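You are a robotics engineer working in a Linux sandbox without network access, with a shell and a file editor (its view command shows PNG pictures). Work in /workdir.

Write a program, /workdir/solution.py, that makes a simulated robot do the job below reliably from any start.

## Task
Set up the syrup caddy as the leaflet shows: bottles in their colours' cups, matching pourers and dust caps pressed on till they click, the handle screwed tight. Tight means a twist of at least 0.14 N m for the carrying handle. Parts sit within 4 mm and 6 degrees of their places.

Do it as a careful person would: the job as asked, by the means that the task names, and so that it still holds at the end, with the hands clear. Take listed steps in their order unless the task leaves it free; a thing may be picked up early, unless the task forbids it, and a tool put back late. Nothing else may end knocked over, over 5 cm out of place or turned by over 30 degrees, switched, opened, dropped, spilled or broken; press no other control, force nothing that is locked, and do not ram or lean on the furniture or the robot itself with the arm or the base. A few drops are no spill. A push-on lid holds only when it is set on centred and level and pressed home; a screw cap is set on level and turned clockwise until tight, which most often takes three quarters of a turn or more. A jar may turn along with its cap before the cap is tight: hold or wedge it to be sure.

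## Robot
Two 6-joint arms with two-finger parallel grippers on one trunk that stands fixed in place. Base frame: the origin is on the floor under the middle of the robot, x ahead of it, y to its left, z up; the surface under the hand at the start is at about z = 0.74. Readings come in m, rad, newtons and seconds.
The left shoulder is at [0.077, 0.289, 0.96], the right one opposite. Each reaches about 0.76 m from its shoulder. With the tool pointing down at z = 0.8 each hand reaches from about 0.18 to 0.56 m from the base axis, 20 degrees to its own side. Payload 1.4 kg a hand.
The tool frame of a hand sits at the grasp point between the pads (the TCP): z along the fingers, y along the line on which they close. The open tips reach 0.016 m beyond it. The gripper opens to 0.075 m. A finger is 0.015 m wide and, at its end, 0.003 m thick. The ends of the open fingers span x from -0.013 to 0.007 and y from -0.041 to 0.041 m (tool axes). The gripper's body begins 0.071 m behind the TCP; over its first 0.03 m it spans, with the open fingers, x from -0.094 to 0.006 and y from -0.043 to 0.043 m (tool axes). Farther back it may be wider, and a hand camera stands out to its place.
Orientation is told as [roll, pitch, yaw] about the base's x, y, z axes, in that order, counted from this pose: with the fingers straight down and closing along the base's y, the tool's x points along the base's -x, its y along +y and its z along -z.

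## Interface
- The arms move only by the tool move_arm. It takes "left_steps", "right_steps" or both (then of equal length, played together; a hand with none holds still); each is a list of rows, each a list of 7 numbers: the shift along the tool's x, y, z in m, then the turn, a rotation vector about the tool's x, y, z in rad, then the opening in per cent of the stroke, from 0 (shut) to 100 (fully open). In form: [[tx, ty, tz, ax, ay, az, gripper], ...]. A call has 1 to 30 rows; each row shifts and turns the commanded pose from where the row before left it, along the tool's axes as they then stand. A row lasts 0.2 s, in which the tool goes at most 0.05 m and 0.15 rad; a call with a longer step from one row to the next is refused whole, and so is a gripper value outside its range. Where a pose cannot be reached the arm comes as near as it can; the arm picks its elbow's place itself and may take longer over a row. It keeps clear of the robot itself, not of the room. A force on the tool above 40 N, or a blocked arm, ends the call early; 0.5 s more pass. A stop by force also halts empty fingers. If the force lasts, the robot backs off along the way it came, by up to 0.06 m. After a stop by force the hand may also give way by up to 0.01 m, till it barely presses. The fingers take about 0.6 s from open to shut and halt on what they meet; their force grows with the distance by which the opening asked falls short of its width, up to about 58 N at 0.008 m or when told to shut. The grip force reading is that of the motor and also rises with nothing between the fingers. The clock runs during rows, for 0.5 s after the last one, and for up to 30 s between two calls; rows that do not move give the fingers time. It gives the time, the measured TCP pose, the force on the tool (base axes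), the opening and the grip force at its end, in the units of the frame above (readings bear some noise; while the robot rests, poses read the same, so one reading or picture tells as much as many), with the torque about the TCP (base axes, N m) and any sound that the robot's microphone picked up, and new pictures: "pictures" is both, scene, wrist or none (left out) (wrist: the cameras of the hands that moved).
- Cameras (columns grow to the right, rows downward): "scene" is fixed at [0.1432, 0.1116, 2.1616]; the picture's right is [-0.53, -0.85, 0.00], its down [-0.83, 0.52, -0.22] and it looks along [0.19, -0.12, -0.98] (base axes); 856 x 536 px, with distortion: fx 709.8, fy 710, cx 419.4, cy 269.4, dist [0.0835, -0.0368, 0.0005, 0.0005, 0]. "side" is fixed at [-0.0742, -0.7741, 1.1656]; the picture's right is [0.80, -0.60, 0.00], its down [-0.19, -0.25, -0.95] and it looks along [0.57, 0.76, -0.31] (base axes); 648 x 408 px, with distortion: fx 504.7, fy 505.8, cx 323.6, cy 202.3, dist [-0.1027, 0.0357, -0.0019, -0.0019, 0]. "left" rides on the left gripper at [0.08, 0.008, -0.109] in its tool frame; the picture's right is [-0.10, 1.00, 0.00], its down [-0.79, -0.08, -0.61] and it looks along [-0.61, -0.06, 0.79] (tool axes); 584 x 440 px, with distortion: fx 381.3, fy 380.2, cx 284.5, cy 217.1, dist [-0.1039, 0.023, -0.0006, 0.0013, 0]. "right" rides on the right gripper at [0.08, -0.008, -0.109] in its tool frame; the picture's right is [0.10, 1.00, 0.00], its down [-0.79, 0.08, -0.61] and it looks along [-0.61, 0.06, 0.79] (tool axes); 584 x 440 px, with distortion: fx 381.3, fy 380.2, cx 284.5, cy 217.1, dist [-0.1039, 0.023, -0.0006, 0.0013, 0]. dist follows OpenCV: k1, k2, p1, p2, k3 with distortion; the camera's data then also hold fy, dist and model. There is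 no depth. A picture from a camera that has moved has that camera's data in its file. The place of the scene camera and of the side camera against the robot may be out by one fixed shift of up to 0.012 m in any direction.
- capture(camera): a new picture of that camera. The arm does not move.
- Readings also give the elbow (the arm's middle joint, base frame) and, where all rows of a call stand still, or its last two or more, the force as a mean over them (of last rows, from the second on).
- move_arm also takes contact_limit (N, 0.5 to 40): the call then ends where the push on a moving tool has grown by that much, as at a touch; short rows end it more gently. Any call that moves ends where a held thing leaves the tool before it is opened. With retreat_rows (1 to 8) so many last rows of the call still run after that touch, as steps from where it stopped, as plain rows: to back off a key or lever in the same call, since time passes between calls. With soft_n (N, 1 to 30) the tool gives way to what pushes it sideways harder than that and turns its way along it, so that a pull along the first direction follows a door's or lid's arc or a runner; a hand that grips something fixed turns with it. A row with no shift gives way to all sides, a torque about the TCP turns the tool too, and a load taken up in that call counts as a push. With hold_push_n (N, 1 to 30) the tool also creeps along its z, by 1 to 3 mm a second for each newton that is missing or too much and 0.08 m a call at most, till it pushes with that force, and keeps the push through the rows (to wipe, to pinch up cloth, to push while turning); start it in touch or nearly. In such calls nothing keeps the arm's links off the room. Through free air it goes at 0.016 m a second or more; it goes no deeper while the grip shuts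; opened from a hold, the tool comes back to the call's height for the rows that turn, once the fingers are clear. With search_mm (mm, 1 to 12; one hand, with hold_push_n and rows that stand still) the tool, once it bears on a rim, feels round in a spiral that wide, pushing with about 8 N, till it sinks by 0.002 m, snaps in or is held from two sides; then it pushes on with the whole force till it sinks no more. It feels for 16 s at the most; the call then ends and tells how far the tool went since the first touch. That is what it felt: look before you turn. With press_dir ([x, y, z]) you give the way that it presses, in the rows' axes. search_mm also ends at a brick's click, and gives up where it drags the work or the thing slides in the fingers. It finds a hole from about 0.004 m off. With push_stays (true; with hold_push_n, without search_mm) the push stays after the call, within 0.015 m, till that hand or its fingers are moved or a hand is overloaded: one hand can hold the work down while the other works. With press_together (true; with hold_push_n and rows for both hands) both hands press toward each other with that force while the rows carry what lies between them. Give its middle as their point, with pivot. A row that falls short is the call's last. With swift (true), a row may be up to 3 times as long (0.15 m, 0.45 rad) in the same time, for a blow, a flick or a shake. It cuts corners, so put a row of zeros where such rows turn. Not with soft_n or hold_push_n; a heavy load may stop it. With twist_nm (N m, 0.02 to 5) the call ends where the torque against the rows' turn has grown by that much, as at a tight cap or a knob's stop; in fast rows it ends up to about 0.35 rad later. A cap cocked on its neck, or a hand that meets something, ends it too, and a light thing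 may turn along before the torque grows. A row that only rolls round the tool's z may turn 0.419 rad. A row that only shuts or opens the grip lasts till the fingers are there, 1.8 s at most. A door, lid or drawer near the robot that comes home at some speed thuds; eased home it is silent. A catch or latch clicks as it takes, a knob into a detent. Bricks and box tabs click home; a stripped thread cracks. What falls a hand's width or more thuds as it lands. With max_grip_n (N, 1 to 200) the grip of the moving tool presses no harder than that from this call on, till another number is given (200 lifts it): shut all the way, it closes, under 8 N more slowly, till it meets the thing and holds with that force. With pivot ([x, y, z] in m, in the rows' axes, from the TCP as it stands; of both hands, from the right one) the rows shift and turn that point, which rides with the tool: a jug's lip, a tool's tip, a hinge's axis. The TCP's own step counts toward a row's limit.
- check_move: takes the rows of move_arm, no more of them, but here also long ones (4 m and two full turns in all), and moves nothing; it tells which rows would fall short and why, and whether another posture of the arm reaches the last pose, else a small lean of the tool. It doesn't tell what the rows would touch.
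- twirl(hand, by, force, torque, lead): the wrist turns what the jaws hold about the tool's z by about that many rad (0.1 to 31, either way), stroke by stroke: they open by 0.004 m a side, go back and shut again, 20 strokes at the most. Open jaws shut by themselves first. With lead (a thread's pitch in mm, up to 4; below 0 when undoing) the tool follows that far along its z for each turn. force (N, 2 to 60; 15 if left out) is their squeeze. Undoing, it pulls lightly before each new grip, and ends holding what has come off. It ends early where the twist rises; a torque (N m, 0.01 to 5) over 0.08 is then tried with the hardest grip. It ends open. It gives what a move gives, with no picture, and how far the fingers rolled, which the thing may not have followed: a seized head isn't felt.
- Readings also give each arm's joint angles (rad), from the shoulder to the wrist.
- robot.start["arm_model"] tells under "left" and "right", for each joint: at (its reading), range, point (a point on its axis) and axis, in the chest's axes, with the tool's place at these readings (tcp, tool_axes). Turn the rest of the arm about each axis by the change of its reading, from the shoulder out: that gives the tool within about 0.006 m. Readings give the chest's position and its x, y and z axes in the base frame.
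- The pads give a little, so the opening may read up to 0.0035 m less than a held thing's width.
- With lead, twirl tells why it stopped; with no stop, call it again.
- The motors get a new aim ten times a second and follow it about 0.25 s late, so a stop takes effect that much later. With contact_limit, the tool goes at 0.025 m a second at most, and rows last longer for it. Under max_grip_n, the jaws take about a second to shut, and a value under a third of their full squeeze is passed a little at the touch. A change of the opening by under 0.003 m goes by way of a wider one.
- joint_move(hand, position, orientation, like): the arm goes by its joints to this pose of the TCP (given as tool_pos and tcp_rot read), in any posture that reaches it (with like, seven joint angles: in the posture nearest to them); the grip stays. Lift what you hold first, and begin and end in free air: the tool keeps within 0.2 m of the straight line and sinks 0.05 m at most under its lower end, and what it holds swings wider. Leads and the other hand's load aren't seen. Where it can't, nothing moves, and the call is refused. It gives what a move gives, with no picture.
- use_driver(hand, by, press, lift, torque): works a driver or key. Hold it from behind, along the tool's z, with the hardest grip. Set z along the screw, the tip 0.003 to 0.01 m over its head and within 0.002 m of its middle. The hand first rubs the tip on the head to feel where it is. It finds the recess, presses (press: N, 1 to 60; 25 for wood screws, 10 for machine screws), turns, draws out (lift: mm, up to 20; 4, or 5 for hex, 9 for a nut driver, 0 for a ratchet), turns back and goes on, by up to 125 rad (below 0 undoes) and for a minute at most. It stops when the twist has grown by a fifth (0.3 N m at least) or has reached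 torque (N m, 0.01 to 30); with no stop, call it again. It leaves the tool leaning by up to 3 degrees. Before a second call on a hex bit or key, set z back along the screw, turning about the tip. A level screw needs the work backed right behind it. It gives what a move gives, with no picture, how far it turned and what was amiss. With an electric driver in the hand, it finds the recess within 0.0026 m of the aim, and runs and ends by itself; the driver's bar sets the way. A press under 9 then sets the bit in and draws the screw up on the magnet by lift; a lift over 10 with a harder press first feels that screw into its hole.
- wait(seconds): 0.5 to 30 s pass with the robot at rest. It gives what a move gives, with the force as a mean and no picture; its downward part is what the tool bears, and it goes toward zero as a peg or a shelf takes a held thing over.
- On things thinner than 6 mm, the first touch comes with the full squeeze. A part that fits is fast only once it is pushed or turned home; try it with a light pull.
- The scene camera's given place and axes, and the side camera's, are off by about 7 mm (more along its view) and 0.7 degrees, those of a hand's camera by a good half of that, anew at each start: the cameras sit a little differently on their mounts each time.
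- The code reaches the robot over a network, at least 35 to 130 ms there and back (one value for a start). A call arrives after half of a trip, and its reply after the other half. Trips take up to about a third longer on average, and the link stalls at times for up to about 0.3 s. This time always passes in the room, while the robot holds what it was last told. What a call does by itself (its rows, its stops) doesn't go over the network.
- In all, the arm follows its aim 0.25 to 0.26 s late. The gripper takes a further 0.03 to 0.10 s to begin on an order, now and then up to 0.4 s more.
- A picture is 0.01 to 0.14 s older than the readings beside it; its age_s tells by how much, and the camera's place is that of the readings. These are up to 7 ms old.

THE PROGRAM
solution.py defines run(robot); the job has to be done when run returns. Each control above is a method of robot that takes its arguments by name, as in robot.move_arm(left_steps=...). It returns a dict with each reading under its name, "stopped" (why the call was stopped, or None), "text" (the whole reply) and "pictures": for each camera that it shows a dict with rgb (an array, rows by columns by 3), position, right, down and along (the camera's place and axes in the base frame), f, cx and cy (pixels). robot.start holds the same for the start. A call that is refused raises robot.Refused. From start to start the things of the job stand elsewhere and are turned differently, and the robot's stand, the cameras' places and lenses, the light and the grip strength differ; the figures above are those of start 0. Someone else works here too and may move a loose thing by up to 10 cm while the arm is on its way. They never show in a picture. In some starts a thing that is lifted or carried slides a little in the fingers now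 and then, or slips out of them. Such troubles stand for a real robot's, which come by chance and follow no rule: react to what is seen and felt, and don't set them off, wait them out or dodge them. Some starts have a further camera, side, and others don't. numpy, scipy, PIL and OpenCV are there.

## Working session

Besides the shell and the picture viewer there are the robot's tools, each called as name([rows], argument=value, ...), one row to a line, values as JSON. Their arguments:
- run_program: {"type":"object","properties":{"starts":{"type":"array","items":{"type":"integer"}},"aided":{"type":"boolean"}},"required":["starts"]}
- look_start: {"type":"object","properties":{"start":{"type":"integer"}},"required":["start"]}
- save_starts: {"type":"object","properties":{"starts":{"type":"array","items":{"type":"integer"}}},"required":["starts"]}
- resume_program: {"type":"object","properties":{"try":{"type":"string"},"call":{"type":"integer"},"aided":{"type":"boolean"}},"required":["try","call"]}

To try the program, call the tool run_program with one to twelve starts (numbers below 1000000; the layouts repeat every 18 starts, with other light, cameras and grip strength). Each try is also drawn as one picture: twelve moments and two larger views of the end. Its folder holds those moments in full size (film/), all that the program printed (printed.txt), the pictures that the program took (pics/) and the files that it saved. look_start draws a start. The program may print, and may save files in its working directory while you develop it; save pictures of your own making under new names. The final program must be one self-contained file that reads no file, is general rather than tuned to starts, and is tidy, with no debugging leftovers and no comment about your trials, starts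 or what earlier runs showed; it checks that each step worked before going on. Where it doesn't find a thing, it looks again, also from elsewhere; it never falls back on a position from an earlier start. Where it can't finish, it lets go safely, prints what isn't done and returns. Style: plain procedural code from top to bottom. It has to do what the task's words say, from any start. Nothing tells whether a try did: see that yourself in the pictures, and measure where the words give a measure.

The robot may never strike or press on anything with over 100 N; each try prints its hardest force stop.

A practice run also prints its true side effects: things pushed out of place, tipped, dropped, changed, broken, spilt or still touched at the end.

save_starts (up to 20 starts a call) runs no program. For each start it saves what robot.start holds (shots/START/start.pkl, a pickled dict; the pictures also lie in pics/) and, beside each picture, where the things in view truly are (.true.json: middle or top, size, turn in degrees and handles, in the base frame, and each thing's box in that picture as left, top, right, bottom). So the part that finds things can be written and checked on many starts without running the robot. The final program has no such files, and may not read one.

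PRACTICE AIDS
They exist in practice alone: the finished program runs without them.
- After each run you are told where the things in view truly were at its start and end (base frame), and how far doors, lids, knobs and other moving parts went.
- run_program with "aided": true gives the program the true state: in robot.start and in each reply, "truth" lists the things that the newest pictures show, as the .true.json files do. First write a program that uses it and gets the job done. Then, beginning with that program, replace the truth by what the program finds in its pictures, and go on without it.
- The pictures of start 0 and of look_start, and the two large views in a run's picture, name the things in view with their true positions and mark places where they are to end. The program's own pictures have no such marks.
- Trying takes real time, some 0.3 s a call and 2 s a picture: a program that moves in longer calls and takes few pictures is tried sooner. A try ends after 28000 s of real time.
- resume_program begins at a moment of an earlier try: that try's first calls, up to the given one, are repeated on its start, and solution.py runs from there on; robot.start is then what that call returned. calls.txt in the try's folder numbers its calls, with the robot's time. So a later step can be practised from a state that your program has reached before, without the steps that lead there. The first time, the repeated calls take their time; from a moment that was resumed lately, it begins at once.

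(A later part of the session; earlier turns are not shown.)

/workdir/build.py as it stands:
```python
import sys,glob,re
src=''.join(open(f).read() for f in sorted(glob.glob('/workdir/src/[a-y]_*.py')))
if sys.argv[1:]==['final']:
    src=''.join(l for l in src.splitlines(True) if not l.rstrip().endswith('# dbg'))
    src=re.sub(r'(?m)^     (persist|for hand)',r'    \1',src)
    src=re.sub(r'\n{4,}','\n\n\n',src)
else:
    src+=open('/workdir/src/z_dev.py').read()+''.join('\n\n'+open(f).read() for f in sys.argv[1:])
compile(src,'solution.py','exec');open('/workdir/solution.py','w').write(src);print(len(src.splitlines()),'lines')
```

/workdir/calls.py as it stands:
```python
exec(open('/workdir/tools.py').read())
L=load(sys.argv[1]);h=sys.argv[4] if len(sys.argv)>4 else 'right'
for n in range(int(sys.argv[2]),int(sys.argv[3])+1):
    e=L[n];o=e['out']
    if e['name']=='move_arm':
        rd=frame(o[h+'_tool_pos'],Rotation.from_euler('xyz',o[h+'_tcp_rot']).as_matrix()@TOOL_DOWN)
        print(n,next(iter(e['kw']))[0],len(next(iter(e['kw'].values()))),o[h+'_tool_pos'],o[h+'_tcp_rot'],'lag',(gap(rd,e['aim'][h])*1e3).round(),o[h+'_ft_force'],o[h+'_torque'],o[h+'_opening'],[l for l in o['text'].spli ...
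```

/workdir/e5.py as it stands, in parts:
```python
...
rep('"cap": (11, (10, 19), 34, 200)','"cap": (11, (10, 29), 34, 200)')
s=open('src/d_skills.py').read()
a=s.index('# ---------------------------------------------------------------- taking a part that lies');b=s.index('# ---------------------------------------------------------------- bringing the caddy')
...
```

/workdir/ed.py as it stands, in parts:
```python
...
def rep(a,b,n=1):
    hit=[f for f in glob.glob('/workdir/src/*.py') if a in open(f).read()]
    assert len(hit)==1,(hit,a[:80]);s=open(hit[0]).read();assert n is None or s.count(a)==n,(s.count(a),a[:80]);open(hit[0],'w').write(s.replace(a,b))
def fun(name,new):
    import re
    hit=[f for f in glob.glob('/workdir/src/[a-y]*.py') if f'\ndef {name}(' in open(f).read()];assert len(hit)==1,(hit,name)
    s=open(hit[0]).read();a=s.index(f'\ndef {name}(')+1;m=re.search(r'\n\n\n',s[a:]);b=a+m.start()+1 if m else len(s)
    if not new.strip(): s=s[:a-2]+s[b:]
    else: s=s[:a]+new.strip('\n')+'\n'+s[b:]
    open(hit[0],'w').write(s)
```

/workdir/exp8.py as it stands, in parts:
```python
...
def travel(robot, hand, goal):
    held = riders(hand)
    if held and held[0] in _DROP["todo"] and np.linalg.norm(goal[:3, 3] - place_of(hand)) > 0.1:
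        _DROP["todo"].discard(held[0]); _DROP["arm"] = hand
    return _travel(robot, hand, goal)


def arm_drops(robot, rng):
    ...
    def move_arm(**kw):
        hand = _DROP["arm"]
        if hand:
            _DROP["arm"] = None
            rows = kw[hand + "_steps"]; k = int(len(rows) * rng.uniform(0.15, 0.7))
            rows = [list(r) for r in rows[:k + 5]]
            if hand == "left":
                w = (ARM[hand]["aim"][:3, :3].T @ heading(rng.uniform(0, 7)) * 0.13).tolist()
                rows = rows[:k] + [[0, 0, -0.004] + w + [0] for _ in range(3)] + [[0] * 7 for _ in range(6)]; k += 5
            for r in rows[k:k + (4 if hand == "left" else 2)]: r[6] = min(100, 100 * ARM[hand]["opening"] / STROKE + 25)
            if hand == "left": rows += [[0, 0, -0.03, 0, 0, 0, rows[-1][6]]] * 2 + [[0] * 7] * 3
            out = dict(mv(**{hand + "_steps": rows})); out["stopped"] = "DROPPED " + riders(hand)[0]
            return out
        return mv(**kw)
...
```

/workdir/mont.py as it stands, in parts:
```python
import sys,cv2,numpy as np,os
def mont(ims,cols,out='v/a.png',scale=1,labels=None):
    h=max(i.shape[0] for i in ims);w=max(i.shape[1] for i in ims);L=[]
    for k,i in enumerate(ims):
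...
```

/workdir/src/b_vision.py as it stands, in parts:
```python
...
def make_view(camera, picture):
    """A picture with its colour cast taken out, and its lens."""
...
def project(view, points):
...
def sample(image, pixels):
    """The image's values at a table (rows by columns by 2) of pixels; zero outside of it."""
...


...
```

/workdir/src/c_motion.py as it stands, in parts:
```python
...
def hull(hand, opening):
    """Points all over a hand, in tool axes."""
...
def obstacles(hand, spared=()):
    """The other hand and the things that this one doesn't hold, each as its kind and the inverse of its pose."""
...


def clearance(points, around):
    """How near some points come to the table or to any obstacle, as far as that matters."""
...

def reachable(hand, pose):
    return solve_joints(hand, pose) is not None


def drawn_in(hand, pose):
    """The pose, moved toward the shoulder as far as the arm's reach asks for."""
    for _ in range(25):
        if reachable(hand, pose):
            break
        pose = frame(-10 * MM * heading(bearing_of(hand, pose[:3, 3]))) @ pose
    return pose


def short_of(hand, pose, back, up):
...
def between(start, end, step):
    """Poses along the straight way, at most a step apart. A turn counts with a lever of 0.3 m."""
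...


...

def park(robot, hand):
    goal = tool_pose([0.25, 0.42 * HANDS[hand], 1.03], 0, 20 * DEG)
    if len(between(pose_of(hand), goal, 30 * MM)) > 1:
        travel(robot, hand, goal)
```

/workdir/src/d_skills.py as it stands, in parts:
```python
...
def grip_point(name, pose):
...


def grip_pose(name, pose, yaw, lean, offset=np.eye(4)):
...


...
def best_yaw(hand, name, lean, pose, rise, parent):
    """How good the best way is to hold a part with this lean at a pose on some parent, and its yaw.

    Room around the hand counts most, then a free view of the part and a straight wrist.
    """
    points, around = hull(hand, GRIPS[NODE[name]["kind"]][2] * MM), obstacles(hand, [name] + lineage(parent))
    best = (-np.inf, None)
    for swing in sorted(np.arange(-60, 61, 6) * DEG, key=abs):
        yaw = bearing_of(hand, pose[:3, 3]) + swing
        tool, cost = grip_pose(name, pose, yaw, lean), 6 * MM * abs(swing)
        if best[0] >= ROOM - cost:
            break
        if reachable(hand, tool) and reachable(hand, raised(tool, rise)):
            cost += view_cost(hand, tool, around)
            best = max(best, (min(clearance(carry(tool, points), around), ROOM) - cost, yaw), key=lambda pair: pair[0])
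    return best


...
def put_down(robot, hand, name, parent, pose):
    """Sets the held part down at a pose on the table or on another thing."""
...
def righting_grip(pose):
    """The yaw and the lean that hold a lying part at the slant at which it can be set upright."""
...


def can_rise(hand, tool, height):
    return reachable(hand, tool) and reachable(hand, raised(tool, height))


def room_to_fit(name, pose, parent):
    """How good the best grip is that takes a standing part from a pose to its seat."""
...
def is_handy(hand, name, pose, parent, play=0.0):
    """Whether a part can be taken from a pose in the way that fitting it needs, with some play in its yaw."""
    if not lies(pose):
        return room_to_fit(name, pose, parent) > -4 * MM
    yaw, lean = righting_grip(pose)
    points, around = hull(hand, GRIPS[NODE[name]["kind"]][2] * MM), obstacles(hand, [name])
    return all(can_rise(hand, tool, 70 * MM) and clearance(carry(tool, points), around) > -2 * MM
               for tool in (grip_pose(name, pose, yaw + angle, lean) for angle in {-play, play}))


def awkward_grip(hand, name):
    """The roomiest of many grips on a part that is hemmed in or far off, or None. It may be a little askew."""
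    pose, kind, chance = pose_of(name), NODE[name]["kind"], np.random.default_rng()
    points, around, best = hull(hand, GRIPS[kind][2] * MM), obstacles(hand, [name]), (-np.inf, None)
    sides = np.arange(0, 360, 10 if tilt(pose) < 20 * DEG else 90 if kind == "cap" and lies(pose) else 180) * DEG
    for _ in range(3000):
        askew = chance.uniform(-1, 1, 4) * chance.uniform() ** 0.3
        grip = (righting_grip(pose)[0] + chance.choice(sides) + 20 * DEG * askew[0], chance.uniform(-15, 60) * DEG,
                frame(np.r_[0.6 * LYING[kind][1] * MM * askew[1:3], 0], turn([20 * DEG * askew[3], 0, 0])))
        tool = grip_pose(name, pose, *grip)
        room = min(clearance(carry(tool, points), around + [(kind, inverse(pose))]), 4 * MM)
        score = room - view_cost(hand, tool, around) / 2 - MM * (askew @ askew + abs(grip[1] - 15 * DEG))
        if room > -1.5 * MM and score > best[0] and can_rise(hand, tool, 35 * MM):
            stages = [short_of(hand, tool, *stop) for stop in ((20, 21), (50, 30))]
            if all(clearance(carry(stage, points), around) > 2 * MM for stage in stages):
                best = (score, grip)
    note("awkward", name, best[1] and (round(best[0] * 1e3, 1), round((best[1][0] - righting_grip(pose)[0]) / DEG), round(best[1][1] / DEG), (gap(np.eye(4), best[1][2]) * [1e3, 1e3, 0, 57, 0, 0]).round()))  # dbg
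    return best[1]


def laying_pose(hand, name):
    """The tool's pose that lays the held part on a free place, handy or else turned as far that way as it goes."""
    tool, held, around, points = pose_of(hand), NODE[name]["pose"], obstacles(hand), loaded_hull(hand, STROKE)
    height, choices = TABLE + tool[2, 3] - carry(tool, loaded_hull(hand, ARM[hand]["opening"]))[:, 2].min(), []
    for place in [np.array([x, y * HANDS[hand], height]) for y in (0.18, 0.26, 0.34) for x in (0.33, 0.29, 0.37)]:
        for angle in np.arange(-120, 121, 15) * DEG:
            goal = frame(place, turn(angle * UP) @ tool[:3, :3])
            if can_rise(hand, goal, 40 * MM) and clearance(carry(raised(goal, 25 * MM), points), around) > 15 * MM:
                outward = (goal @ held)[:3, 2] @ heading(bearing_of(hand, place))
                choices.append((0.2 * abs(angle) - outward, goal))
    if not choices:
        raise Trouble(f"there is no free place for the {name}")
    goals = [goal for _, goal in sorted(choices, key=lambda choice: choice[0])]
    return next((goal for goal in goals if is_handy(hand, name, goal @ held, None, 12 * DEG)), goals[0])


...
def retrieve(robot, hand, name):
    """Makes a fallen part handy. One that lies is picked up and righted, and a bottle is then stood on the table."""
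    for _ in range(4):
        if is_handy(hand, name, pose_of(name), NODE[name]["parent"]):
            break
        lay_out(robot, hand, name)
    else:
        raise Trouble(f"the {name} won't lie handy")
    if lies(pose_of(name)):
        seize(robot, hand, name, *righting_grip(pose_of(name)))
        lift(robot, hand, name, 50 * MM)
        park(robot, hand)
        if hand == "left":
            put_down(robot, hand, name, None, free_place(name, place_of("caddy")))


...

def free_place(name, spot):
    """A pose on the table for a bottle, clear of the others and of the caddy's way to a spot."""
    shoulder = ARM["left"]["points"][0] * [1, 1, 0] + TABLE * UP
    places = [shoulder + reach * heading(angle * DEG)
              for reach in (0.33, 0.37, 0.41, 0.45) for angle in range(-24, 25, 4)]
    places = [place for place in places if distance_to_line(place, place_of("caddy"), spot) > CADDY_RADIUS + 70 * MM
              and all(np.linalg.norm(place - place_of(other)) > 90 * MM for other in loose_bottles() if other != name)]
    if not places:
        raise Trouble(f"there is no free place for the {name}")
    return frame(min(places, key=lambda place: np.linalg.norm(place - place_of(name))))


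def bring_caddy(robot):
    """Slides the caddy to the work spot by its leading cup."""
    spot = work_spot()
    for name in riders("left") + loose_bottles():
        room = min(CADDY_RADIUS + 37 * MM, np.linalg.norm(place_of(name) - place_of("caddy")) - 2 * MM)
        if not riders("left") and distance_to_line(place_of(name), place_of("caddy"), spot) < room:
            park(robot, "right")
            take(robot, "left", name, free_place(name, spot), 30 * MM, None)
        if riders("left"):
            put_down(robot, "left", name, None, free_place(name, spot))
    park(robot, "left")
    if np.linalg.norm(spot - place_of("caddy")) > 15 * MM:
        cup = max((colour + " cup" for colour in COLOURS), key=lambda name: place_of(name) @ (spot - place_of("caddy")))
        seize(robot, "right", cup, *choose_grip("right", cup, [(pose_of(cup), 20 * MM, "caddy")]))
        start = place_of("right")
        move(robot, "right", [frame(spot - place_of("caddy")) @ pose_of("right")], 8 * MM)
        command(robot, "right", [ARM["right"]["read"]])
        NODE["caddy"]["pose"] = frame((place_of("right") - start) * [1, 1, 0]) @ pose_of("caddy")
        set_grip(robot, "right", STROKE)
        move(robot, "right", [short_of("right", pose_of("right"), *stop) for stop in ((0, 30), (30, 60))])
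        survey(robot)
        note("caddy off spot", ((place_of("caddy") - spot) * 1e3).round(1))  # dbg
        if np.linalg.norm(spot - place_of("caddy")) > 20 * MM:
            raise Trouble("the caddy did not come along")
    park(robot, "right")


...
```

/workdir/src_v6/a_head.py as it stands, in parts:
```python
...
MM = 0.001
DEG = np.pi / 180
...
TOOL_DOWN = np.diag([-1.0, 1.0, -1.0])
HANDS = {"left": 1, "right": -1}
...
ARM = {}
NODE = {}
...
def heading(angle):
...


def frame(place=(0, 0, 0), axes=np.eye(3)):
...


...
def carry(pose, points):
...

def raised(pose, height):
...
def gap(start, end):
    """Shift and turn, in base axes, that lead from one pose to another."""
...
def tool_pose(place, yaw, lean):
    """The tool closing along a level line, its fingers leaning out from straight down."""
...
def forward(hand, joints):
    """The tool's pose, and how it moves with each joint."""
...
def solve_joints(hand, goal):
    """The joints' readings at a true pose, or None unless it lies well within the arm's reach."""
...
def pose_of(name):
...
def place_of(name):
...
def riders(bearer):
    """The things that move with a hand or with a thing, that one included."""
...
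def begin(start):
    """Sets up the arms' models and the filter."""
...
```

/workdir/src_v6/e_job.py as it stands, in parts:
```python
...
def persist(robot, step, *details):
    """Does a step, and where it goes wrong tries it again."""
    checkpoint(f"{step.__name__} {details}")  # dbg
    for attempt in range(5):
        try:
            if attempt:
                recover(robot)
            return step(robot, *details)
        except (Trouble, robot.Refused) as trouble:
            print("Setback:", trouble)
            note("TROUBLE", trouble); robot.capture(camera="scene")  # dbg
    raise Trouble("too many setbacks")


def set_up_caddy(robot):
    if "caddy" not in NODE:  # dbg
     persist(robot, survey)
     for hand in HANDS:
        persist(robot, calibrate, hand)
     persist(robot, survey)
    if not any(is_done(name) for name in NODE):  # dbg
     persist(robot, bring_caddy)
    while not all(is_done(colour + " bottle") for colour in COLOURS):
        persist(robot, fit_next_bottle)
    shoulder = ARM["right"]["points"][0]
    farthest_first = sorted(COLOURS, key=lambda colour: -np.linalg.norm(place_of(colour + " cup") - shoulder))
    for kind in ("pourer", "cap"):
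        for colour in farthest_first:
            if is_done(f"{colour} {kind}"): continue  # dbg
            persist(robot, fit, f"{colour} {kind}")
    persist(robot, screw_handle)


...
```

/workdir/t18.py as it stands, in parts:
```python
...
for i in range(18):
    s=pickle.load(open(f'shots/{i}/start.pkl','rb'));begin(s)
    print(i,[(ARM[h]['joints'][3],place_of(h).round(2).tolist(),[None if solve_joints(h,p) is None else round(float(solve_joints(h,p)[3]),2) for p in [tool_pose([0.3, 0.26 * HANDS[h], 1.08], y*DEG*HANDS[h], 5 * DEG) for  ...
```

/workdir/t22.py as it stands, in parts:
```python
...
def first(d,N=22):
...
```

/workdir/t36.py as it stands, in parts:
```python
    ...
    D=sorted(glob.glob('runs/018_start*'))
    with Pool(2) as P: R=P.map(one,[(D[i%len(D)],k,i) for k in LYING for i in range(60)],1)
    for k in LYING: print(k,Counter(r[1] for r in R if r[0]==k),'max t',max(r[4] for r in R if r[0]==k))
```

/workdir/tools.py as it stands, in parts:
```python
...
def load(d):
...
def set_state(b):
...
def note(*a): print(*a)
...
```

```bash
cd /workdir && sed -n '/^118 /,/^229 /p' runs/026_start13/notes.txt | grep -a "TRUTH\|gripped\|lay out" | cut -c1-130 | head -24;  sed -n '/^265 /,/^331 /p' runs/026_start13/notes.txt | grep -av "CHECK\|resting\|look \| bottle [a-z]* [01]" | cut -c1-130 | awk '!/lower/ || ++k%5==0' | head -40
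```

```text
118    TRUTH blue bottle true [563 148 762] tilt 90 est-true [-8.3  5.1 -1. ] est tilt 90.2
121    TRUTH blue bottle true [563 148 762] tilt 90 est-true [-7.8  4.8 -1. ] est tilt 90.1
124    TRUTH blue bottle true [563 148 762] tilt 90 est-true [-7.6  4.8 -1. ] est tilt 90.1
127    TRUTH blue bottle true [563 148 762] tilt 90 est-true [-7.7  4.9 -1. ] est tilt 90.1
130    TRUTH blue bottle true [563 148 762] tilt 90 est-true [-7.8  4.9 -0.9] est tilt 90.2
132 gripped blue bottle 0.043 [ 0.4 -0.2  0.1  2.5  0.6  1. ]
132 lay out [0.29  0.18  0.774] 0
141    TRUTH blue bottle true [309 189 761] tilt 90 est-true [-8.9  3.2  0.6] est tilt 90.5
144    TRUTH blue bottle true [309 189 761] tilt 90 est-true [-8.5  3.1  0.2] est tilt 90.3
147    TRUTH blue bottle true [309 189 761] tilt 90 est-true [-8.4  3.  -0.1] est tilt 90.2
150    TRUTH blue bottle true [309 189 761] tilt 90 est-true [-8.3  3.  -0.3] est tilt 90.1
153    TRUTH blue bottle true [309 189 761] tilt 90 est-true [-8.3  3.  -0.3] est tilt 90.1
155 gripped blue bottle 0.0419 [ 0.7 -0.6 -0.7  2.6 -7.2 -1.9]
155 lay out [0.29  0.18  0.773] 0
164    TRUTH blue bottle true [304 177 762] tilt 90 est-true [-8.   3.5 -0.4] est tilt 90.1
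167    TRUTH blue bottle true [304 177 762] tilt 90 est-true [-7.8  3.6 -0.6] est tilt 89.9
170    TRUTH blue bottle true [304 177 762] tilt 90 est-true [-7.8  3.3 -0.9] est tilt 89.8
173    TRUTH blue bottle true [304 177 762] tilt 90 est-true [-7.8  3.3 -0.9] est tilt 89.8
176    TRUTH blue bottle true [304 177 762] tilt 90 est-true [-7.8  3.3 -0.9] est tilt 89.8
179 gripped blue bottle 0.0432 [-1.5  1.5 -0.6 -0.8  0.8  0.1]
179 lay out [0.29  0.18  0.773] 0
188    TRUTH blue bottle true [302 172 762] tilt 90 est-true [-8.8  3.1  0.1] est tilt 90.4
191    TRUTH blue bottle true [302 172 762] tilt 90 est-true [-8.3  2.9 -0.4] est tilt 90.0
194    TRUTH blue bottle true [302 172 762] tilt 90 est-true [-8.6  2.8 -0.5] est tilt 90.0
265 gripped blue bottle 0.0425 [-0.3  0.8 -0.4  1.3  2.1  0.1]
265 lay out [0.33  0.26  0.775] -105
266 way left 0 [[0.33, 0.26, 0.805]]
271 way left 0 [[0.244, 0.281, 0.866], [0.29, 0.27, 0.866], [0.29, 0.27, 0.866]]
274    TRUTH blue bottle true [337 244 762] tilt 90 est-true [-10.6   4.9  -0.6] est tilt 89.8
274 way left 0 [[0.321, 0.258, 0.826]]
277    TRUTH blue bottle true [337 244 762] tilt 90 est-true [-10.6   4.9  -0.6] est tilt 89.9
277 way left 0 [[0.31, 0.224, 0.843]]
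280    TRUTH blue bottle true [337 244 762] tilt 90 est-true [-11.8   4.7  -0.7] est tilt 90.0
280 jump blue bottle 25 2.2
283    TRUTH blue bottle true [337 244 762] tilt 90 est-true [-12.    4.8  -0.6] est tilt 90.0
283 jump blue bottle 10 1.2
286    TRUTH blue bottle true [337 244 762] tilt 90 est-true [-12.2   4.8  -0.6] est tilt 90.0
286 jump blue bottle 10 0.7
287 settled 1 [-0.  -0.9 -0.3 -0.9  1.7 -2. ]
288 gripped blue bottle 0.0426 [-0.2  0.8  0.5  3.3 -0.6 -7.1]
293    slide -1.5 1810000000000000000000000000
293    TRUTH blue bottle true [334 243 811] tilt 90 est-true [-11.4   3.9  -0.5] est tilt 90.0
293    in hand [ 0.9 -0.1 10.4] -60.1
293 way left 0 [[0.25, 0.42, 1.03]]
294 way left 0 [[0.357, 0.432, 0.829]]
302   lower [-0.1 -0.4 11.9] tilt 0.1 push 0.4 F [ 0.7  0.3 -1. ] lag [  2.8   1.6   5.6   9.4 -38.9  -2.5] 0.0426
307   lower [-0.1  0.2  3.5] tilt 0.2 push -0.1 F [ 0.7  0.3 -1.1] lag [  3.4   0.7   5.5  17.1 -32.4   0.3] 0.0426
312   lower [2.7 1.5 2.1] tilt 0.9 push -1.6 F [-0.4  0.1 -2.6] lag [ -0.5  -1.    1.2  -0.4 -10.3  -5.5] 0.0426
318 TROUBLE out of the left arm's reach
319 way left 0.07 [[0.36, 0.433, 0.9]]
320 way left 0 [[0.25, 0.42, 1.03]]
323 again caddy 0.84 [-2. -2.  0. -0.  0. -0.]
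323 again rack 1.5 [ 1. -1.  0.  0.  0. -0.]
325 patches [[0.372, 0.452, 0.76]] fell [0.365 0.435 0.743]
325 way left 0 [[0.331, 0.432, 0.86]]
328    TRUTH blue bottle true [376 428 801] tilt 0 est-true [-9.6  7.  -1.7] est tilt 0.8
328 way left 0 [[0.338, 0.402, 0.88]]
```

```bash
cd /workdir && python3 - <<'E'
exec(open('/workdir/tools.py').read())
for d in ('026_start13','026_start3','026_start23','018_start42','017_start36','016_start5','020_start10'):
    L=load(d)
    def lag(n,h):
        o=L[n]['out'];rd=frame(o[h+'_tool_pos'],Rotation.from_euler('xyz',o[h+'_tcp_rot']).as_matrix()@TOOL_DOWN);return (gap(rd,L[n]['aim'][h])*1e3).round().astype(int)
    for n,e in L.items():
        if n and (e['out'].get('stopped') or 'out of reach' in e['out']['text']):
            h=next(iter(e['kw']))[:-6];t=[l for l in e['out']['text'].split('\n') if 'command' in l]
            nx=[k for k in range(n+1,n+40) if k in L and h+'_steps' in L[k]['kw']]
            print(d,n,len(e['kw'][h+'_steps']),'rows lag',lag(n,h),'next',lag(nx[0],h),lag(nx[min(3,len(nx)-1)],h),t and t[0][-110:])
    P=np.array([abs(lag(n,h)) for n,e in L.items() if n and e['name']=='move_arm' for h in HANDS if h+'_steps' in e['kw'] and abs(abs(e['out'][h+'_tool_pos'][1])-.42)<.02 and e['out'][h+'_tool_pos'][0]<.27])
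    print('   park lag max',P.max(0),'median',np.median(P,0))
E
sed -n '/CHECKPOINT bring/,/CHECKPOINT fit_next/p' runs/026_start10/notes.txt | grep -av "CHECK\|resting\| way \| bottle [a-z]* [01]\|scene" | cut -c1-130 | head -30
```

```text
026_start13 222 9 rows lag [ -3 -38 -30   3  22 -83] next [-3  0  0 -7 -2 -4] [-2 -1 -1 -8  0 -7] []
026_start13 229 9 rows lag [  -1  -58  -42   -2   23 -117] next [-2  0  0 -3 -5 -4] [ -2  -3  -2 -12   3  -9] []
026_start13 446 24 rows lag [-119 -244  -89 -238 -179 -572] next [  4   2   0  -1 -21  -5] [ 23  -2  -5 -11 -71  -8] []
   park lag max [14  3 18 12 68 10] median [2. 1. 1. 6. 4. 5.]
026_start3 436 7 rows lag [  1   0 -28   1  -4 -10] next [ 1  0  1 -1 -5  0] [0 2 0 5 3 8] []
026_start3 893 11 rows lag [  6   2 -28   5  -6  -5] next [-1  2  2 -1 -2 -1] [ 0 -1  1 -9  2 -9] []
   park lag max [ 3  4  5 10  6 12] median [1. 1. 1. 4. 3. 3.]
026_start23 98 22 rows lag [ -77  -74  -40 -220  -89 -336] next [ 12  -6  -1 -19 -44   0] [ 12  -5 -30 -40 -75  -7] []
026_start23 101 11 rows lag [  7  -3   7 -26 -49   3] next [ 12  -5 -31 -40 -75  -4] [ 24 -11  -5 -36 -75   4] []
   park lag max [12  8 37 44 85 10] median [ 9.5  6.  32.  39.  77.   7. ]
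018_start42 1154 2 rows lag [  0   4   4  13  -2 -42] next [-4 -3 -6  3  2  4] [-1  0 -4  9 -1  2] []
   park lag max [ 4  3  7  9  5 11] median [2. 1. 2. 4. 3. 7.]
017_start36 41 25 rows lag [-95 -44  -3 -15  10  -6] next [ 1  2  0 11 -4 -3] [ 0 -1  0  3  1  4] stopped in row 13 (right hand): the held thing left the tool; the commanded pose is now the measured one
   park lag max [ 3  3  5  6 12  8] median [1.  2.  1.  2.5 2.  5. ]
016_start5 832 3 rows lag [ -5  -3 -11  -4  12   7] next [ 0  0  2  8 -4  7] [ 2  1  4 13 -4  3] ol passed its limit at 50 N (the readings are from after the stop); the commanded pose is now the measured one
   park lag max [ 4  5  5 12 15 19] median [1. 2. 1. 6. 5. 7.]
21 lean green cup (25, 36, 16)
24    look right 0.2s gBot7 pBot6 yBot6 Cad7 bCup8 gCup9 pCup8 rCup8 yCup8
24    TRUTH 
24 jump green cup 25 0.8
27    look right 0.2s gBot7 pBot7 yBot7 Cad8 bCup7 gCup9 pCup6 rCup8 yCup7
27    TRUTH 
27 jump green cup 10 1.4
30    look right 0.2s gBot9 pBot8 yBot8 Cad9 bCup6 gCup8 pCup5 rCup7 yCup8
30    TRUTH 
30 jump green cup 10 0.4
31 settled 1 [ 0.2 -0.3 -0.1 -0.9 -2.9 -4.2]
32 gripped green cup 0.0546 [ 0.7  0.7  0.   1.8  1.1 -1.8]
39 again caddy 0.85 [   8.  -10.   -0.    0.   -0. -175.]
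39 again rack 1.53 [ 2. -0.  0.  0.  0. -0.]
39 caddy off spot [18.5 -8.5  0. ]
39 TROUBLE the caddy did not come along
42 again caddy 0.85 [-2.  1.  0.  0.  0. -0.]
42 again rack 1.52 [ 2. -1.  0.  0.  0. -0.]
42 lean red cup (20, 47, 18)
45    look right 0.3s bBot6 gBot5 pBot4 rBot7 yBot5 Cad9 bCup8 gCup9 pCup8 rCup9 yCup9
45    TRUTH 
45 jump red cup 25 3.1
48    look right 0.2s bBot7 gBot6 rBot7 yBot6 Cad0 bCup0 gCup0 pCup0 rCup0 yCup0
48    TRUTH 
48    look right 0.2s bBot7 gBot6 rBot7 yBot6 Cad0 bCup0 gCup0 pCup0 rCup0 yCup0
48    TRUTH 
48    look right 0.2s bBot7 gBot6 rBot7 yBot6 Cad0 bCup0 gCup0 pCup0 rCup0 yCup0
48    TRUTH 
48 TROUBLE the red cup is not where it was
53 again caddy 0.85 [-85.  24.   0.  -0.   0.   0.]Traceback (most recent call last):
  File "<stdin>", line 10, in <module>
IndexError: list index out of range
```

```bash
cd /workdir && python3 - <<'E'
exec(open('/workdir/tools.py').read())
for d,ns in (('026_start13',(222,229,133)),('026_start3',(435,436,893)),('018_start42',(1154,))):
    L=load(d)
    for n in ns:
        o=L[n]['out'];h=next(iter(L[n]['kw']))[:-6]
        print(d,n,h,o[h+'_tool_pos'],np.degrees(o[h+'_tcp_rot']).round(),o[h+'_joint angles'],o[h+'_elbow'],[l[60:130] for l in o['text'].split('\n') if 'reach' in l])
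print(L[0]['out']['arm_model']['right']['range'],L[0]['out']['arm_model']['right']['point'])
E
sed -n 50,54p runs/021_start56/calls.txt | cut -c1-200; grep -ah "robot's body" runs/*/notes.txt | wc -l;  grep -al "robot's body" runs/*/notes.txt
```

```text
026_start13 222 left [0.249, 0.2338, 0.8922] [ -3. -19. -19.] [0.297, -0.377, 0.0, 2.477, 0.714, 1.513, -0.035] [-0.0131, 0.3228, 1.2061] ["w 7 (row 7: the arm would meet the robot's body; short by 0.013 m and "]
026_start13 229 left [0.2473, 0.254, 0.9044] [ -2. -19. -17.] [0.201, -0.422, 0.0, 2.452, 0.789, 1.499, -0.094] [-0.0272, 0.3181, 1.2028] ["w 7 (row 7: the arm would meet the robot's body; short by 0.036 m and "]
026_start13 133 left [0.5628, 0.1449, 0.8079] [ -3. -19. -17.] [0.283, 1.016, 0.0, 0.993, 0.81, 1.513, -0.019] [0.2935, 0.2318, 1.0974] []
026_start3 435 right [0.3023, -0.2491, 0.8012] [ -6. -27.  12.] [0.29, -0.028, 0.0, 2.688, 0.017, 1.714, 0.072] [0.0716, -0.2978, 1.2231] []
026_start3 436 right [0.3022, -0.2491, 0.8012] [ -6. -27.  12.] [0.291, -0.028, 0.0, 2.688, 0.019, 1.714, 0.072] [0.0716, -0.2978, 1.2231] ["ow 1 (row 1: the arm would meet the robot's body; short by 0.004 m and"]
026_start3 893 right [0.2831, -0.1268, 0.796] [  3. -22.  -1.] [0.682, 0.162, 0.0, 2.468, 0.173, 1.768, 0.648] [0.1094, -0.2595, 1.219] ["ow 5 (row 5: the arm would meet the robot's body; short by 0.004 m and"]
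018_start42 1154 right [0.4127, -0.0134, 0.9618] [  1. -29.  83.] [0.607, 0.524, 0.0, 1.246, 1.037, 1.183, -0.778] [0.1841, -0.212, 1.19] ["ow 1 (row 1: the arm can't take that pose from this posture; short by "]
[[-2.58309, 3.01942], [-1.53589, 2.05949], [0.0, 0.0], [0.03491, 3.05433], [-1.53589, 1.53589], [0.03491, 3.10669], [-2.05949, 2.05949]] [[0.06, -0.3, -0.0409], [0.0744, -0.3139, 0.0], [0.0744, -0.3139, 0.0], [0.0872, -0.3265, 0.2634], [0.2677, -0.502, 0.2792], [0.2962, -0.5298, 0.2054], [0.2678, -0.5025, 0.1699]]
50 78.0 s move_arm
51 80.1 s move_arm
52 81.6 s wait
53 82.9 s move_arm
54 86.0 s move_arm
4
runs/026_start13/notes.txt
runs/026_start3/notes.txt
```

View /workdir/start0/pics/000_scene.png

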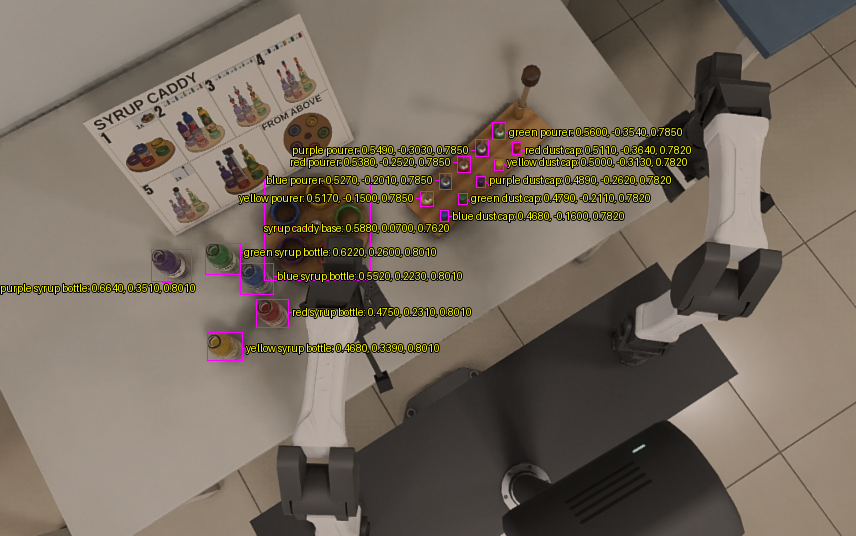

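```bash
cd /workdir && cat > exp11.py <<'E'
import re
def experiment(robot):
    begin(robot.start)
    v = make_view("scene", robot.start["pictures"]["scene"])
    def probe(hand, first, way):
        poses = [tool_pose([0.36, first[1, 3], 1.0], 0, 20 * DEG), frame([0.36 - first[0, 3], 0, 0]) @ first] + [frame(np.array(way) * k) @ first for k in range(28)]
        at, rows = ARM[hand]["read"], []
        for p in poses:
            rows.append((gap(at, p).reshape(2, 3) @ at[:3, :3]).ravel().tolist() + [100]); at = p
        t = robot.r.check_move(**{hand + "_steps": rows})["text"]
        m = re.search(r"row (\d+): ([^;]*)", t)
        if not m: return "free"
        p = poses[int(m.group(1)) - 1]
        return f"{(carry(p, NODE[hand + ' camera']['pose'][:3, 3])[[0, 2]] * 1e3).round().astype(int)}{'' if 'body' in m.group(2) else m.group(2)[-12:]}"
    for y in (0.0, 0.1, 0.2, 0.3, 0.4, 0.48):
        for lean in (0, 25, 50):
            note("y", y, "lean", lean, "back:", *[probe("left", tool_pose([0.36, y, z], 0, lean * DEG), [-0.007, 0, 0]) for z in (0.755, 0.79, 0.82, 0.85, 0.89, 0.93)],
                 "down:", probe("left", tool_pose([0.25, y, 0.95], 0, lean * DEG), [0, 0, -0.007]))
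E
python3 build.py exp11.py; python3 - <<'E'
exec(open('/workdir/tools.py').read())
s=pickle.load(open('shots/0/start.pkl','rb'));begin(s);v=make_view('scene',s['pictures']['scene'])
from scipy.optimize import fsolve
for z in (.83,.86): print([fsolve(lambda p:project(v,np.r_[p,z])-u,[0.1,0]).round(3) for u in ((657,263),(737,373),(250,523))])
print([fsolve(lambda p:project(v,np.r_[p,.74])-u,[0.1,0]).round(3) for u in ((110,535),(400,357),(665,193),(553,0),(0,355),(0,150),(240,0))])
E
```

```text
2024 lines
[array([ 0.167, -0.439]), array([-0.077, -0.437]), array([0.168, 0.447])]
[array([ 0.166, -0.426]), array([-0.072, -0.425]), array([0.168, 0.44 ])]
[array([0.292, 0.696]), array([0.283, 0.07 ]), array([ 0.281, -0.578]), array([ 0.775, -0.633]), array([0.704, 0.727]), array([1.094, 0.546]), array([ 1.141, -0.046])]
```

run_program(starts=[0], aided=true)

```text
start 0: the program ran to its end; ended at 8 s after 126 calls; force stops 0; side effects: none; picture: runs/027_start0/film.png
truly, at the start (base frame, m): syrup caddy base middle [0.588, 0.07, 0.762], turned -91.0 degrees; red syrup bottle middle [0.475, 0.231, 0.801], turned -84.0 degrees; green syrup bottle middle [0.622, 0.26, 0.801], turned -94.0 degrees; yellow syrup bottle middle [0.468, 0.339, 0.801], turned -102.0 degrees; blue syrup bottle middle [0.552, 0.223, 0.801], turned -91.0 degrees; purple syrup bottle middle [0.664, 0.351, 0.801], turned -118.0 degrees; red pourer middle [0.538, -0.252, 0.785], turned -78.0 degrees; red dust cap middle [0.511, -0.364, 0.782], turned -78.0 degrees; green pourer middle [0.56, -0.354, 0.785], turned -78.0 degrees; green dust cap middle [0.479, -0.211, 0.782], turned -78.0 degrees; yellow pourer middle [0.517, -0.15, 0.785], turned -78.0 degrees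; yellow dust cap middle [0.5, -0.313, 0.782], turned -78.0 degrees; blue pourer middle [0.527, -0.201, 0.785], turned -78.0 degrees; blue dust cap middle [0.468, -0.16, 0.782], turned -78.0 degrees; purple pourer middle [0.549, -0.303, 0.785], turned -78.0 degrees; purple dust cap middle [0.489, -0.262, 0.782], turned -78.0 degrees
truly, at the end (base frame, m): syrup caddy base middle [0.588, 0.07, 0.762], turned -91.0 degrees; red syrup bottle middle [0.475, 0.231, 0.801], turned -84.0 degrees; green syrup bottle middle [0.622, 0.26, 0.801], turned -94.0 degrees; yellow syrup bottle middle [0.468, 0.339, 0.801], turned -102.0 degrees; blue syrup bottle middle [0.552, 0.223, 0.801], turned -91.0 degrees; purple syrup bottle middle [0.664, 0.351, 0.801], turned -118.0 degrees; red pourer middle [0.538, -0.252, 0.785], turned -78.0 degrees; red dust cap middle [0.511, -0.364, 0.782], turned -78.0 degrees; green pourer middle [0.56, -0.354, 0.785], turned -78.0 degrees; green dust cap middle [0.479, -0.211, 0.782], turned -78.0 degrees; yellow pourer middle [0.517, -0.15, 0.785], turned -78.0 degrees; yellow dust cap middle [0.5, -0.313, 0.782], turned -78.0 degrees; blue pourer middle [0.527, -0.201, 0.785], turned -78.0 degrees; blue dust cap middle [0.468, -0.16, 0.782], turned -78.0 degrees; purple pourer middle [0.549, -0.303, 0.785], turned -78.0 degrees; purple dust cap middle [0.489, -0.262, 0.782], turned -78.0 degrees
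```

```bash
cd /workdir && cut -d' ' -f2- runs/027_start0/notes.txt | sed 's/ shoulder)/J/g;s/\] *he/]/g' | cut -c1-200; python3 - <<'E'
exec(open('/workdir/tools.py').read())
ims=[]
for i in range(0,18,2):
    f=f'shots/{i}/start.pkl'
    if not os.path.exists(f): continue
    s=pickle.load(open(f,'rb'));begin(s);v=make_view('scene',s['pictures']['scene'])
    x,y=np.meshgrid(np.arange(.42,.1,-.002),np.arange(.3,-.7,-.002),indexing='ij')
    im=np.clip(sample(v['rgb'],project(v,np.stack([x,y,x*0+.74],-1)))[...,::-1]*1.3,0,255).astype(np.uint8).copy()
    for xx in (.2,.25,.3): cv2.line(im,(0,int((.42-xx)/.002)),(500,int((.42-xx)/.002)),(0,0,255));cv2.putText(im,str(xx),(0,int((.42-xx)/.002)),0,.4,(0,255,255))
    ims.append(im)
cv2.imwrite('v/a.png',np.vstack([np.hstack(ims[k:k+3]) for k in (0,3,6)]))
E
```

```text
y 0.0 lean 0 back: free free free free free free down: free
y 0.0 lean 25 back: [186 821] [186 856] [ 60 886] free free free down: [132 862]
y 0.0 lean 50 back: [155 764] [183 799] [183 829] [183 859] free free down: [115 861]
y 0.1 lean 0 back: free free free free free free down: free
y 0.1 lean 25 back: [186 821] [186 856] [ 60 886] free free free down: [132 862]
y 0.1 lean 50 back: [155 764] [183 799] [183 829] [183 859] free free down: [115 861]
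y 0.2 lean 0 back: [112 864] free free free free free down: free
y 0.2 lean 25 back: [186 821] [186 856] [102 886] free free free down: [132 862]
y 0.2 lean 50 back: [155 764] [183 799] [183 829] [183 859] [ 92 899] free down: [115 882]
y 0.3 lean 0 back: [119 864] [119 899] [140 929] [140 959] [133 999] [  91 1039] down: free
y 0.3 lean 25 back: [186 821] [179 856] [123 886] [137 916] [151 956] [130 996] down: [132 995]
y 0.3 lean 50 back: [176 764]J [183 799] [183 829] [183 859] [120 899] [148 939] down: [115 959]
y 0.4 lean 0 back: [ 91 864] free free free free free down: free
y 0.4 lean 25 back: [186 821] [186 856] [ 67 886] free free free down: [132 862]
y 0.4 lean 50 back: [155 764] [183 799] [183 829] [183 859] free free down: [115 861]
y 0.48 lean 0 back: free free free free free free down: free
y 0.48 lean 25 back: [ 67 821] [ 67 856] [ 60 886] free free free down: free
y 0.48 lean 50 back: [ 71 764] [ 78 799] [ 78 829] [ 36 859] free free down: free
END real 37 s cpu 1 s
```

View /workdir/v/a.png

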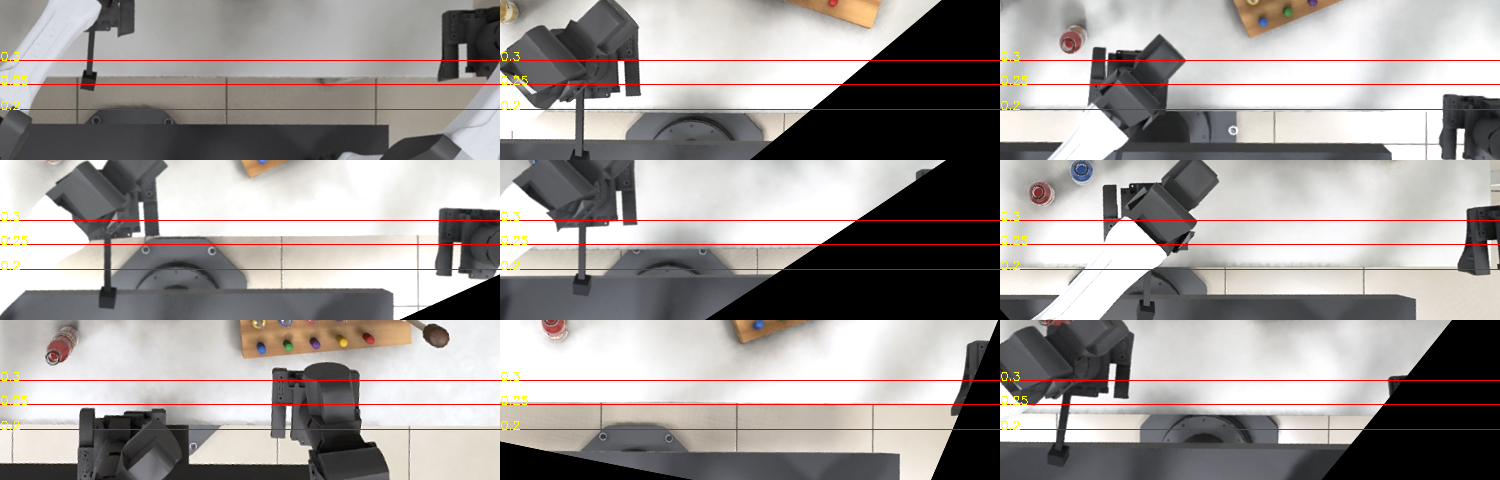

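```bash
cd /workdir && python3 - <<'E'
exec(open('/workdir/tools.py').read())
set_state(open('runs/026_start13/cp_214.bin','rb').read());name='blue bottle';hand='left'
p=pose_of(name);y,l=righting_grip(p);print(grip_point(name,p),y/DEG,l/DEG,ARM[hand]['offsets'].round(2))
for a in (-12,0,12):
    t=grip_pose(name,p,y+a*DEG,l);print(a,solve_joints(hand,t),solve_joints(hand,raised(t,.07)),clearance(carry(t,hull(hand,.064)),obstacles(hand,[name])))
for r in (.22,.26,.3,.34,.38):
    print(r,[[int(reachable(hand,tool_pose([.06+r,.3,.765+h],s*DEG,l*DEG))) for s in (0,30,60) for h in (0,.07)] for l in (-30,-25,-20)])
for r in (.33,.37,.41,.45): print(r,solve_joints(hand,tool_pose([.06+r-.01,.3,.803],0,60*DEG)))
E
python3 calls.py 026_start13 306 318 left | cut -c1-170
```

```text
[0.29168686 0.18273926 0.76124589] -19.58336108913175 -29.895983470823595 [ 0.    0.01  0.    0.04  0.03 -0.06]
-12 [0.4944818  0.92564475 1.57647743 1.11344151 1.56587754 0.00827482] [0.49448179 0.77048869 1.542932   1.30214301 1.56587755 0.00827482] -5.587306811880022e-05
0 [0.42494331 0.92414796 1.57942661 1.1110894  1.49619632 0.12961028] [0.42494331 0.76880314 1.54586737 1.2999935  1.49619632 0.12961028] -0.006362650685727653
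12 [0.35587306 0.90892584 1.60933022 1.08689572 1.4268957  0.25208743] [0.35583663 0.75175437 1.57542293 1.27795331 1.42691355 0.25205696] 0.008515966990605143
0.22 [[1, 1, 1, 1, 1, 1], [1, 1, 1, 1, 1, 1], [1, 1, 1, 1, 1, 1]]
0.26 [[1, 1, 1, 1, 1, 1], [1, 1, 1, 1, 1, 1], [1, 1, 1, 1, 1, 1]]
0.3 [[1, 0, 1, 1, 1, 1], [1, 1, 1, 1, 1, 1], [1, 1, 1, 1, 1, 1]]
0.34 [[0, 0, 1, 0, 1, 1], [1, 0, 1, 1, 1, 1], [1, 1, 1, 1, 1, 1]]
0.38 [[0, 0, 0, 0, 1, 1], [0, 0, 1, 0, 1, 1], [1, 0, 1, 0, 1, 1]]
0.33 [-0.00156145  0.30430145  2.93943728 -1.19650562  1.53857104  0.05607973]
0.37 [-0.00158727  0.36031424  2.77829894 -1.09137558  1.53854911  0.0560667 ]
0.41 [-0.00160373  0.42798179  2.61329344 -0.99403687  1.53853484  0.05605851]
0.45 [-0.00161611  0.50314358  2.4427117  -0.89861697  1.53852403  0.05605235]
306 l 2 [0.3636, 0.4278, 0.8194] [-0.155, -1.093, 0.555] lag [  3.   1.   6.  16. -33.  -0.] [0.7, -1.4, -0.6] [0.03, 0.03, 0.03] 0.0426 []
307 l 2 [0.3638, 0.4278, 0.8183] [-0.155, -1.093, 0.555] lag [  3.   1.   6.  17. -32.   0.] [0.7, 0.3, -1.1] [-0.03, 0.04, 0.0] 0.0426 []
308 l 2 [0.364, 0.4269, 0.8168] [-0.146, -1.098, 0.546] lag [  3.   1.   6.  12. -29.   2.] [-0.2, -0.7, 0.0] [-0.05, 0.07, -0.01] 0.0426 []
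309 l 2 [0.3652, 0.4278, 0.8167] [-0.145, -1.099, 0.55] lag [  2.   1.   5.   9. -27.  -2.] [-0.8, 0.3, -1.4] [-0.01, -0.01, 0.0] 0.0426 []
310 l 2 [0.3657, 0.428, 0.8168] [-0.145, -1.1, 0.548] lag [  1.   0.   3.   6. -24.  -2.] [-1.2, 0.0, -1.8] [0.0, -0.06, 0.01] 0.0426 []
311 l 2 [0.3656, 0.4287, 0.8164] [-0.145, -1.099, 0.552] lag [  0.  -1.   3.   4. -22.  -6.] [1.1, 0.4, -0.3] [-0.03, 0.04, -0.01] 0.0426 []
312 l 2 [0.3657, 0.4285, 0.8167] [-0.154, -1.108, 0.557] lag [ -1.  -1.   1.  -0. -10.  -5.] [-0.4, 0.1, -2.6] [0.07, 0.01, 0.04] 0.0426 []
313 l 2 [0.3658, 0.4274, 0.8167] [-0.147, -1.108, 0.55] lag [-1. -0.  0. -6. -5. -6.] [-0.6, 0.4, -1.4] [0.0, 0.0, 0.0] 0.0426 []
314 l 2 [0.3651, 0.4284, 0.8168] [-0.15, -1.105, 0.553] lag [-2. -1. -1. -8. -0. -7.] [1.2, -0.3, -1.9] [0.02, 0.01, 0.01] 0.0426 []
315 l 2 [0.3652, 0.4279, 0.8165] [-0.153, -1.1, 0.552] lag [-2. -1. -2. -8.  2. -4.] [-0.6, 0.6, -1.2] [0.0, 0.0, 0.02] 0.0426 []
316 l 2 [0.3654, 0.4279, 0.8162] [-0.154, -1.101, 0.552] lag [-3. -2. -3. -9.  6. -2.] [-1.5, -0.5, 3.9] [-0.03, 0.14, 0.01] 0.0426 []
317 l 4 [0.3665, 0.4277, 0.8178] [-0.161, -1.107, 0.557] lag [  3.   1.   5.   8. -30.  -1.] [0.1, 0.0, -0.5] [-0.02, 0.04, 0.03] 0.0426 []
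318 l 2 [0.3695, 0.4291, 0.8219] [-0.166, -1.126, 0.562] lag [ -0.   0.   1.  -0. -12.  -2.] [0.5, -0.3, -0.4] [0.01, 0.03, 0.03] 0.0639 []
```

```bash
cd /workdir && cat > e6.py <<'E'
from ed import *
fun('reachable','''
def reachable(hand, pose):
    """Whether the arm gets to a pose, with its camera clear of its foot and of the plate that it stands on."""
    joints = solve_joints(hand, pose)
    if joints is None:
        return False
    x, y, z = carry(forward(hand, joints)[0], NODE[hand + " camera"]["pose"][:3, 3]) - ARM[hand]["points"][0]
    return (x > 0.135 or z > -0.045) and (np.hypot(x, y) > 0.102 or z > 0.11)


def can_rise(hand, pose, height):
    return reachable(hand, pose) and reachable(hand, raised(pose, height))
''')
s=open('src/d_skills.py').read()
s=s.replace('''def can_rise(hand, tool, height):
    return reachable(hand, tool) and reachable(hand, raised(tool, height))


''','');open('src/d_skills.py','w').write(s)
rep('if reachable(hand, tool) and reachable(hand, raised(tool, rise)):','if can_rise(hand, tool, rise):')
rep('''        if reachable(hand, pose):
            break
        pose = frame(-10''','''        if solve_joints(hand, pose) is not None:
            break
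        pose = frame(-10''')
rep('for angle in {-play, play}))','for angle in {-play, 0, play}))')
rep('if all(clearance(carry(stage, points), around) > 2 * MM for stage in stages):','if all(reachable(hand, stage) and clearance(carry(stage, points), around) > 2 * MM for stage in stages):')
rep('for y in (0.18, 0.26, 0.34) for x in (0.33, 0.29, 0.37)]:','for y in (0.18, 0.26, 0.34, 0.4) for x in (0.33, 0.36)]:')
rep('choices.append((0.2 * abs(angle) - outward, goal))','choices.append((0.2 * abs(angle) - outward + (np.linalg.norm(place - tool[:3, 3]) < 25 * MM), goal))')
fun('park','''
def park(robot, hand):
    goal, arm = tool_pose([0.25, 0.42 * HANDS[hand], 1.03], 0, 20 * DEG), ARM[hand]
    if len(between(pose_of(hand), goal, 30 * MM)) > 1:
        travel(robot, hand, goal)
    # An empty hand in free air is close to its command, whatever a stop has made of that.
    if not riders(hand) and len(between(arm["read"], arm["aim"], 10 * MM)) > 1:
        arm["aim"] = arm["read"]
''')
rep('''def free_place(name, spot):
    """A pose on the table for a bottle, clear of the others and of the caddy's way to a spot."""''','''def free_place(name, spot, near):
    """A pose on the table for a bottle, near a place but clear of the others and of the caddy's way to a spot."""''')
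rep('''key=lambda place: np.linalg.norm(place - place_of(name))))''','''key=lambda place: np.linalg.norm(place - near)))''')
rep('free_place(name, spot), 30','free_place(name, spot, place_of(name)), 30')
rep('None, free_place(name, spot))','None, free_place(name, spot, place_of(name)))')
rep('''            put_down(robot, hand, name, None, free_place(name, place_of("caddy")))''','''            far_out = ARM[hand]["points"][0] + 0.47 * heading(15 * DEG)
            put_down(robot, hand, name, None, free_place(name, place_of("caddy"), far_out))''')
rep('for attempt in range(5):','for attempt in range(7):')
E
python3 e6.py; sed -i 's/if hand == "left": rows += \[\[0, 0, -0.03, 0, 0, 0, rows\[-1\]\[6\]\]\] \* 2 + \[\[0\] \* 7\] \* 3/if hand == "left": rows += [[0, 0, -0.025, 0, 0, 0, rows[k][6]]] * 2 + [[0] * 7] * 3/; s/for r in rows\[k:k + (4 if/for r in rows[k:k + (9 if/' exp8.py; sed -i 's/for i in range(60)/for i in range(40)/' t36.py; time OMP_NUM_THREADS=1 python3 t36.py
cat > t37.py <<'E'
exec(open('/workdir/tools.py').read())
for d in sorted(glob.glob('runs/018_start*')+glob.glob('runs/017_start*'))+['runs/025_start28']:
    L=load(d);set_state(open(glob.glob(d+'/cp_*')[0],'rb').read());m=[]
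    for n,e in L.items():
        o=e['out']
        if e['name']=='move_arm':
            for h in HANDS:
                if h+'_steps' in e['kw']:
                    x,y,z=carry(e['aim'][h],NODE[h+' camera']['pose'][:3,3])-ARM[h]['points'][0]
                    m.append((round(1e3*min(max(x-.135,z+.045),max(np.hypot(x,y)-.102,z-.11))),n,h[0]))
    print(d[5:],min(m),end='; ')
E
python3 t37.py
```

```text
bottle Counter({'lay1': 29, 'direct': 5, 'lay2': 4, 'lay1 nohome': 1, 'nogrip0': 1}) max t 6.995671272277832
pourer Counter({'lay1': 27, 'direct': 4, 'lay2': 4, 'nogrip0': 4, 'never': 1}) max t 14.479232549667358
cap Counter({'lay1': 32, 'lay2': 4, 'direct': 3, 'nogrip0': 1}) max t 11.258498907089233
017_start27 (13, 41, 'r'); 017_start28 (34, 234, 'l'); 017_start30 (25, 33, 'r'); 017_start31 (26, 722, 'l'); 017_start32 (16, 41, 'r'); 017_start33 (32, 737, 'l'); 017_start34 (33, 725, 'l'); 017_start35 (34, 244, 'l'); 017_start36 (3, 41, 'r'); 017_start37 (30, 738, 'l'); 017_start38 (24, 33, 'r'); 017_start39 (14, 33, 'r'); 018_start28 (32, 222, 'l'); 018_start32 (15, 42, 'r'); 018_start36 (7, 37, 'r'); 018_start40 (24, 760, 'l'); 018_start41 (28, 772, 'l'); 018_start42 (27, 37, 'r'); 018_start43 (31, 36, 'r'); 018_start44 (41, 772, 'l'); 025_start28 (33, 843, 'l'); 
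real	3m58.258s
user	7m42.489s
sys	0m0.167s
```

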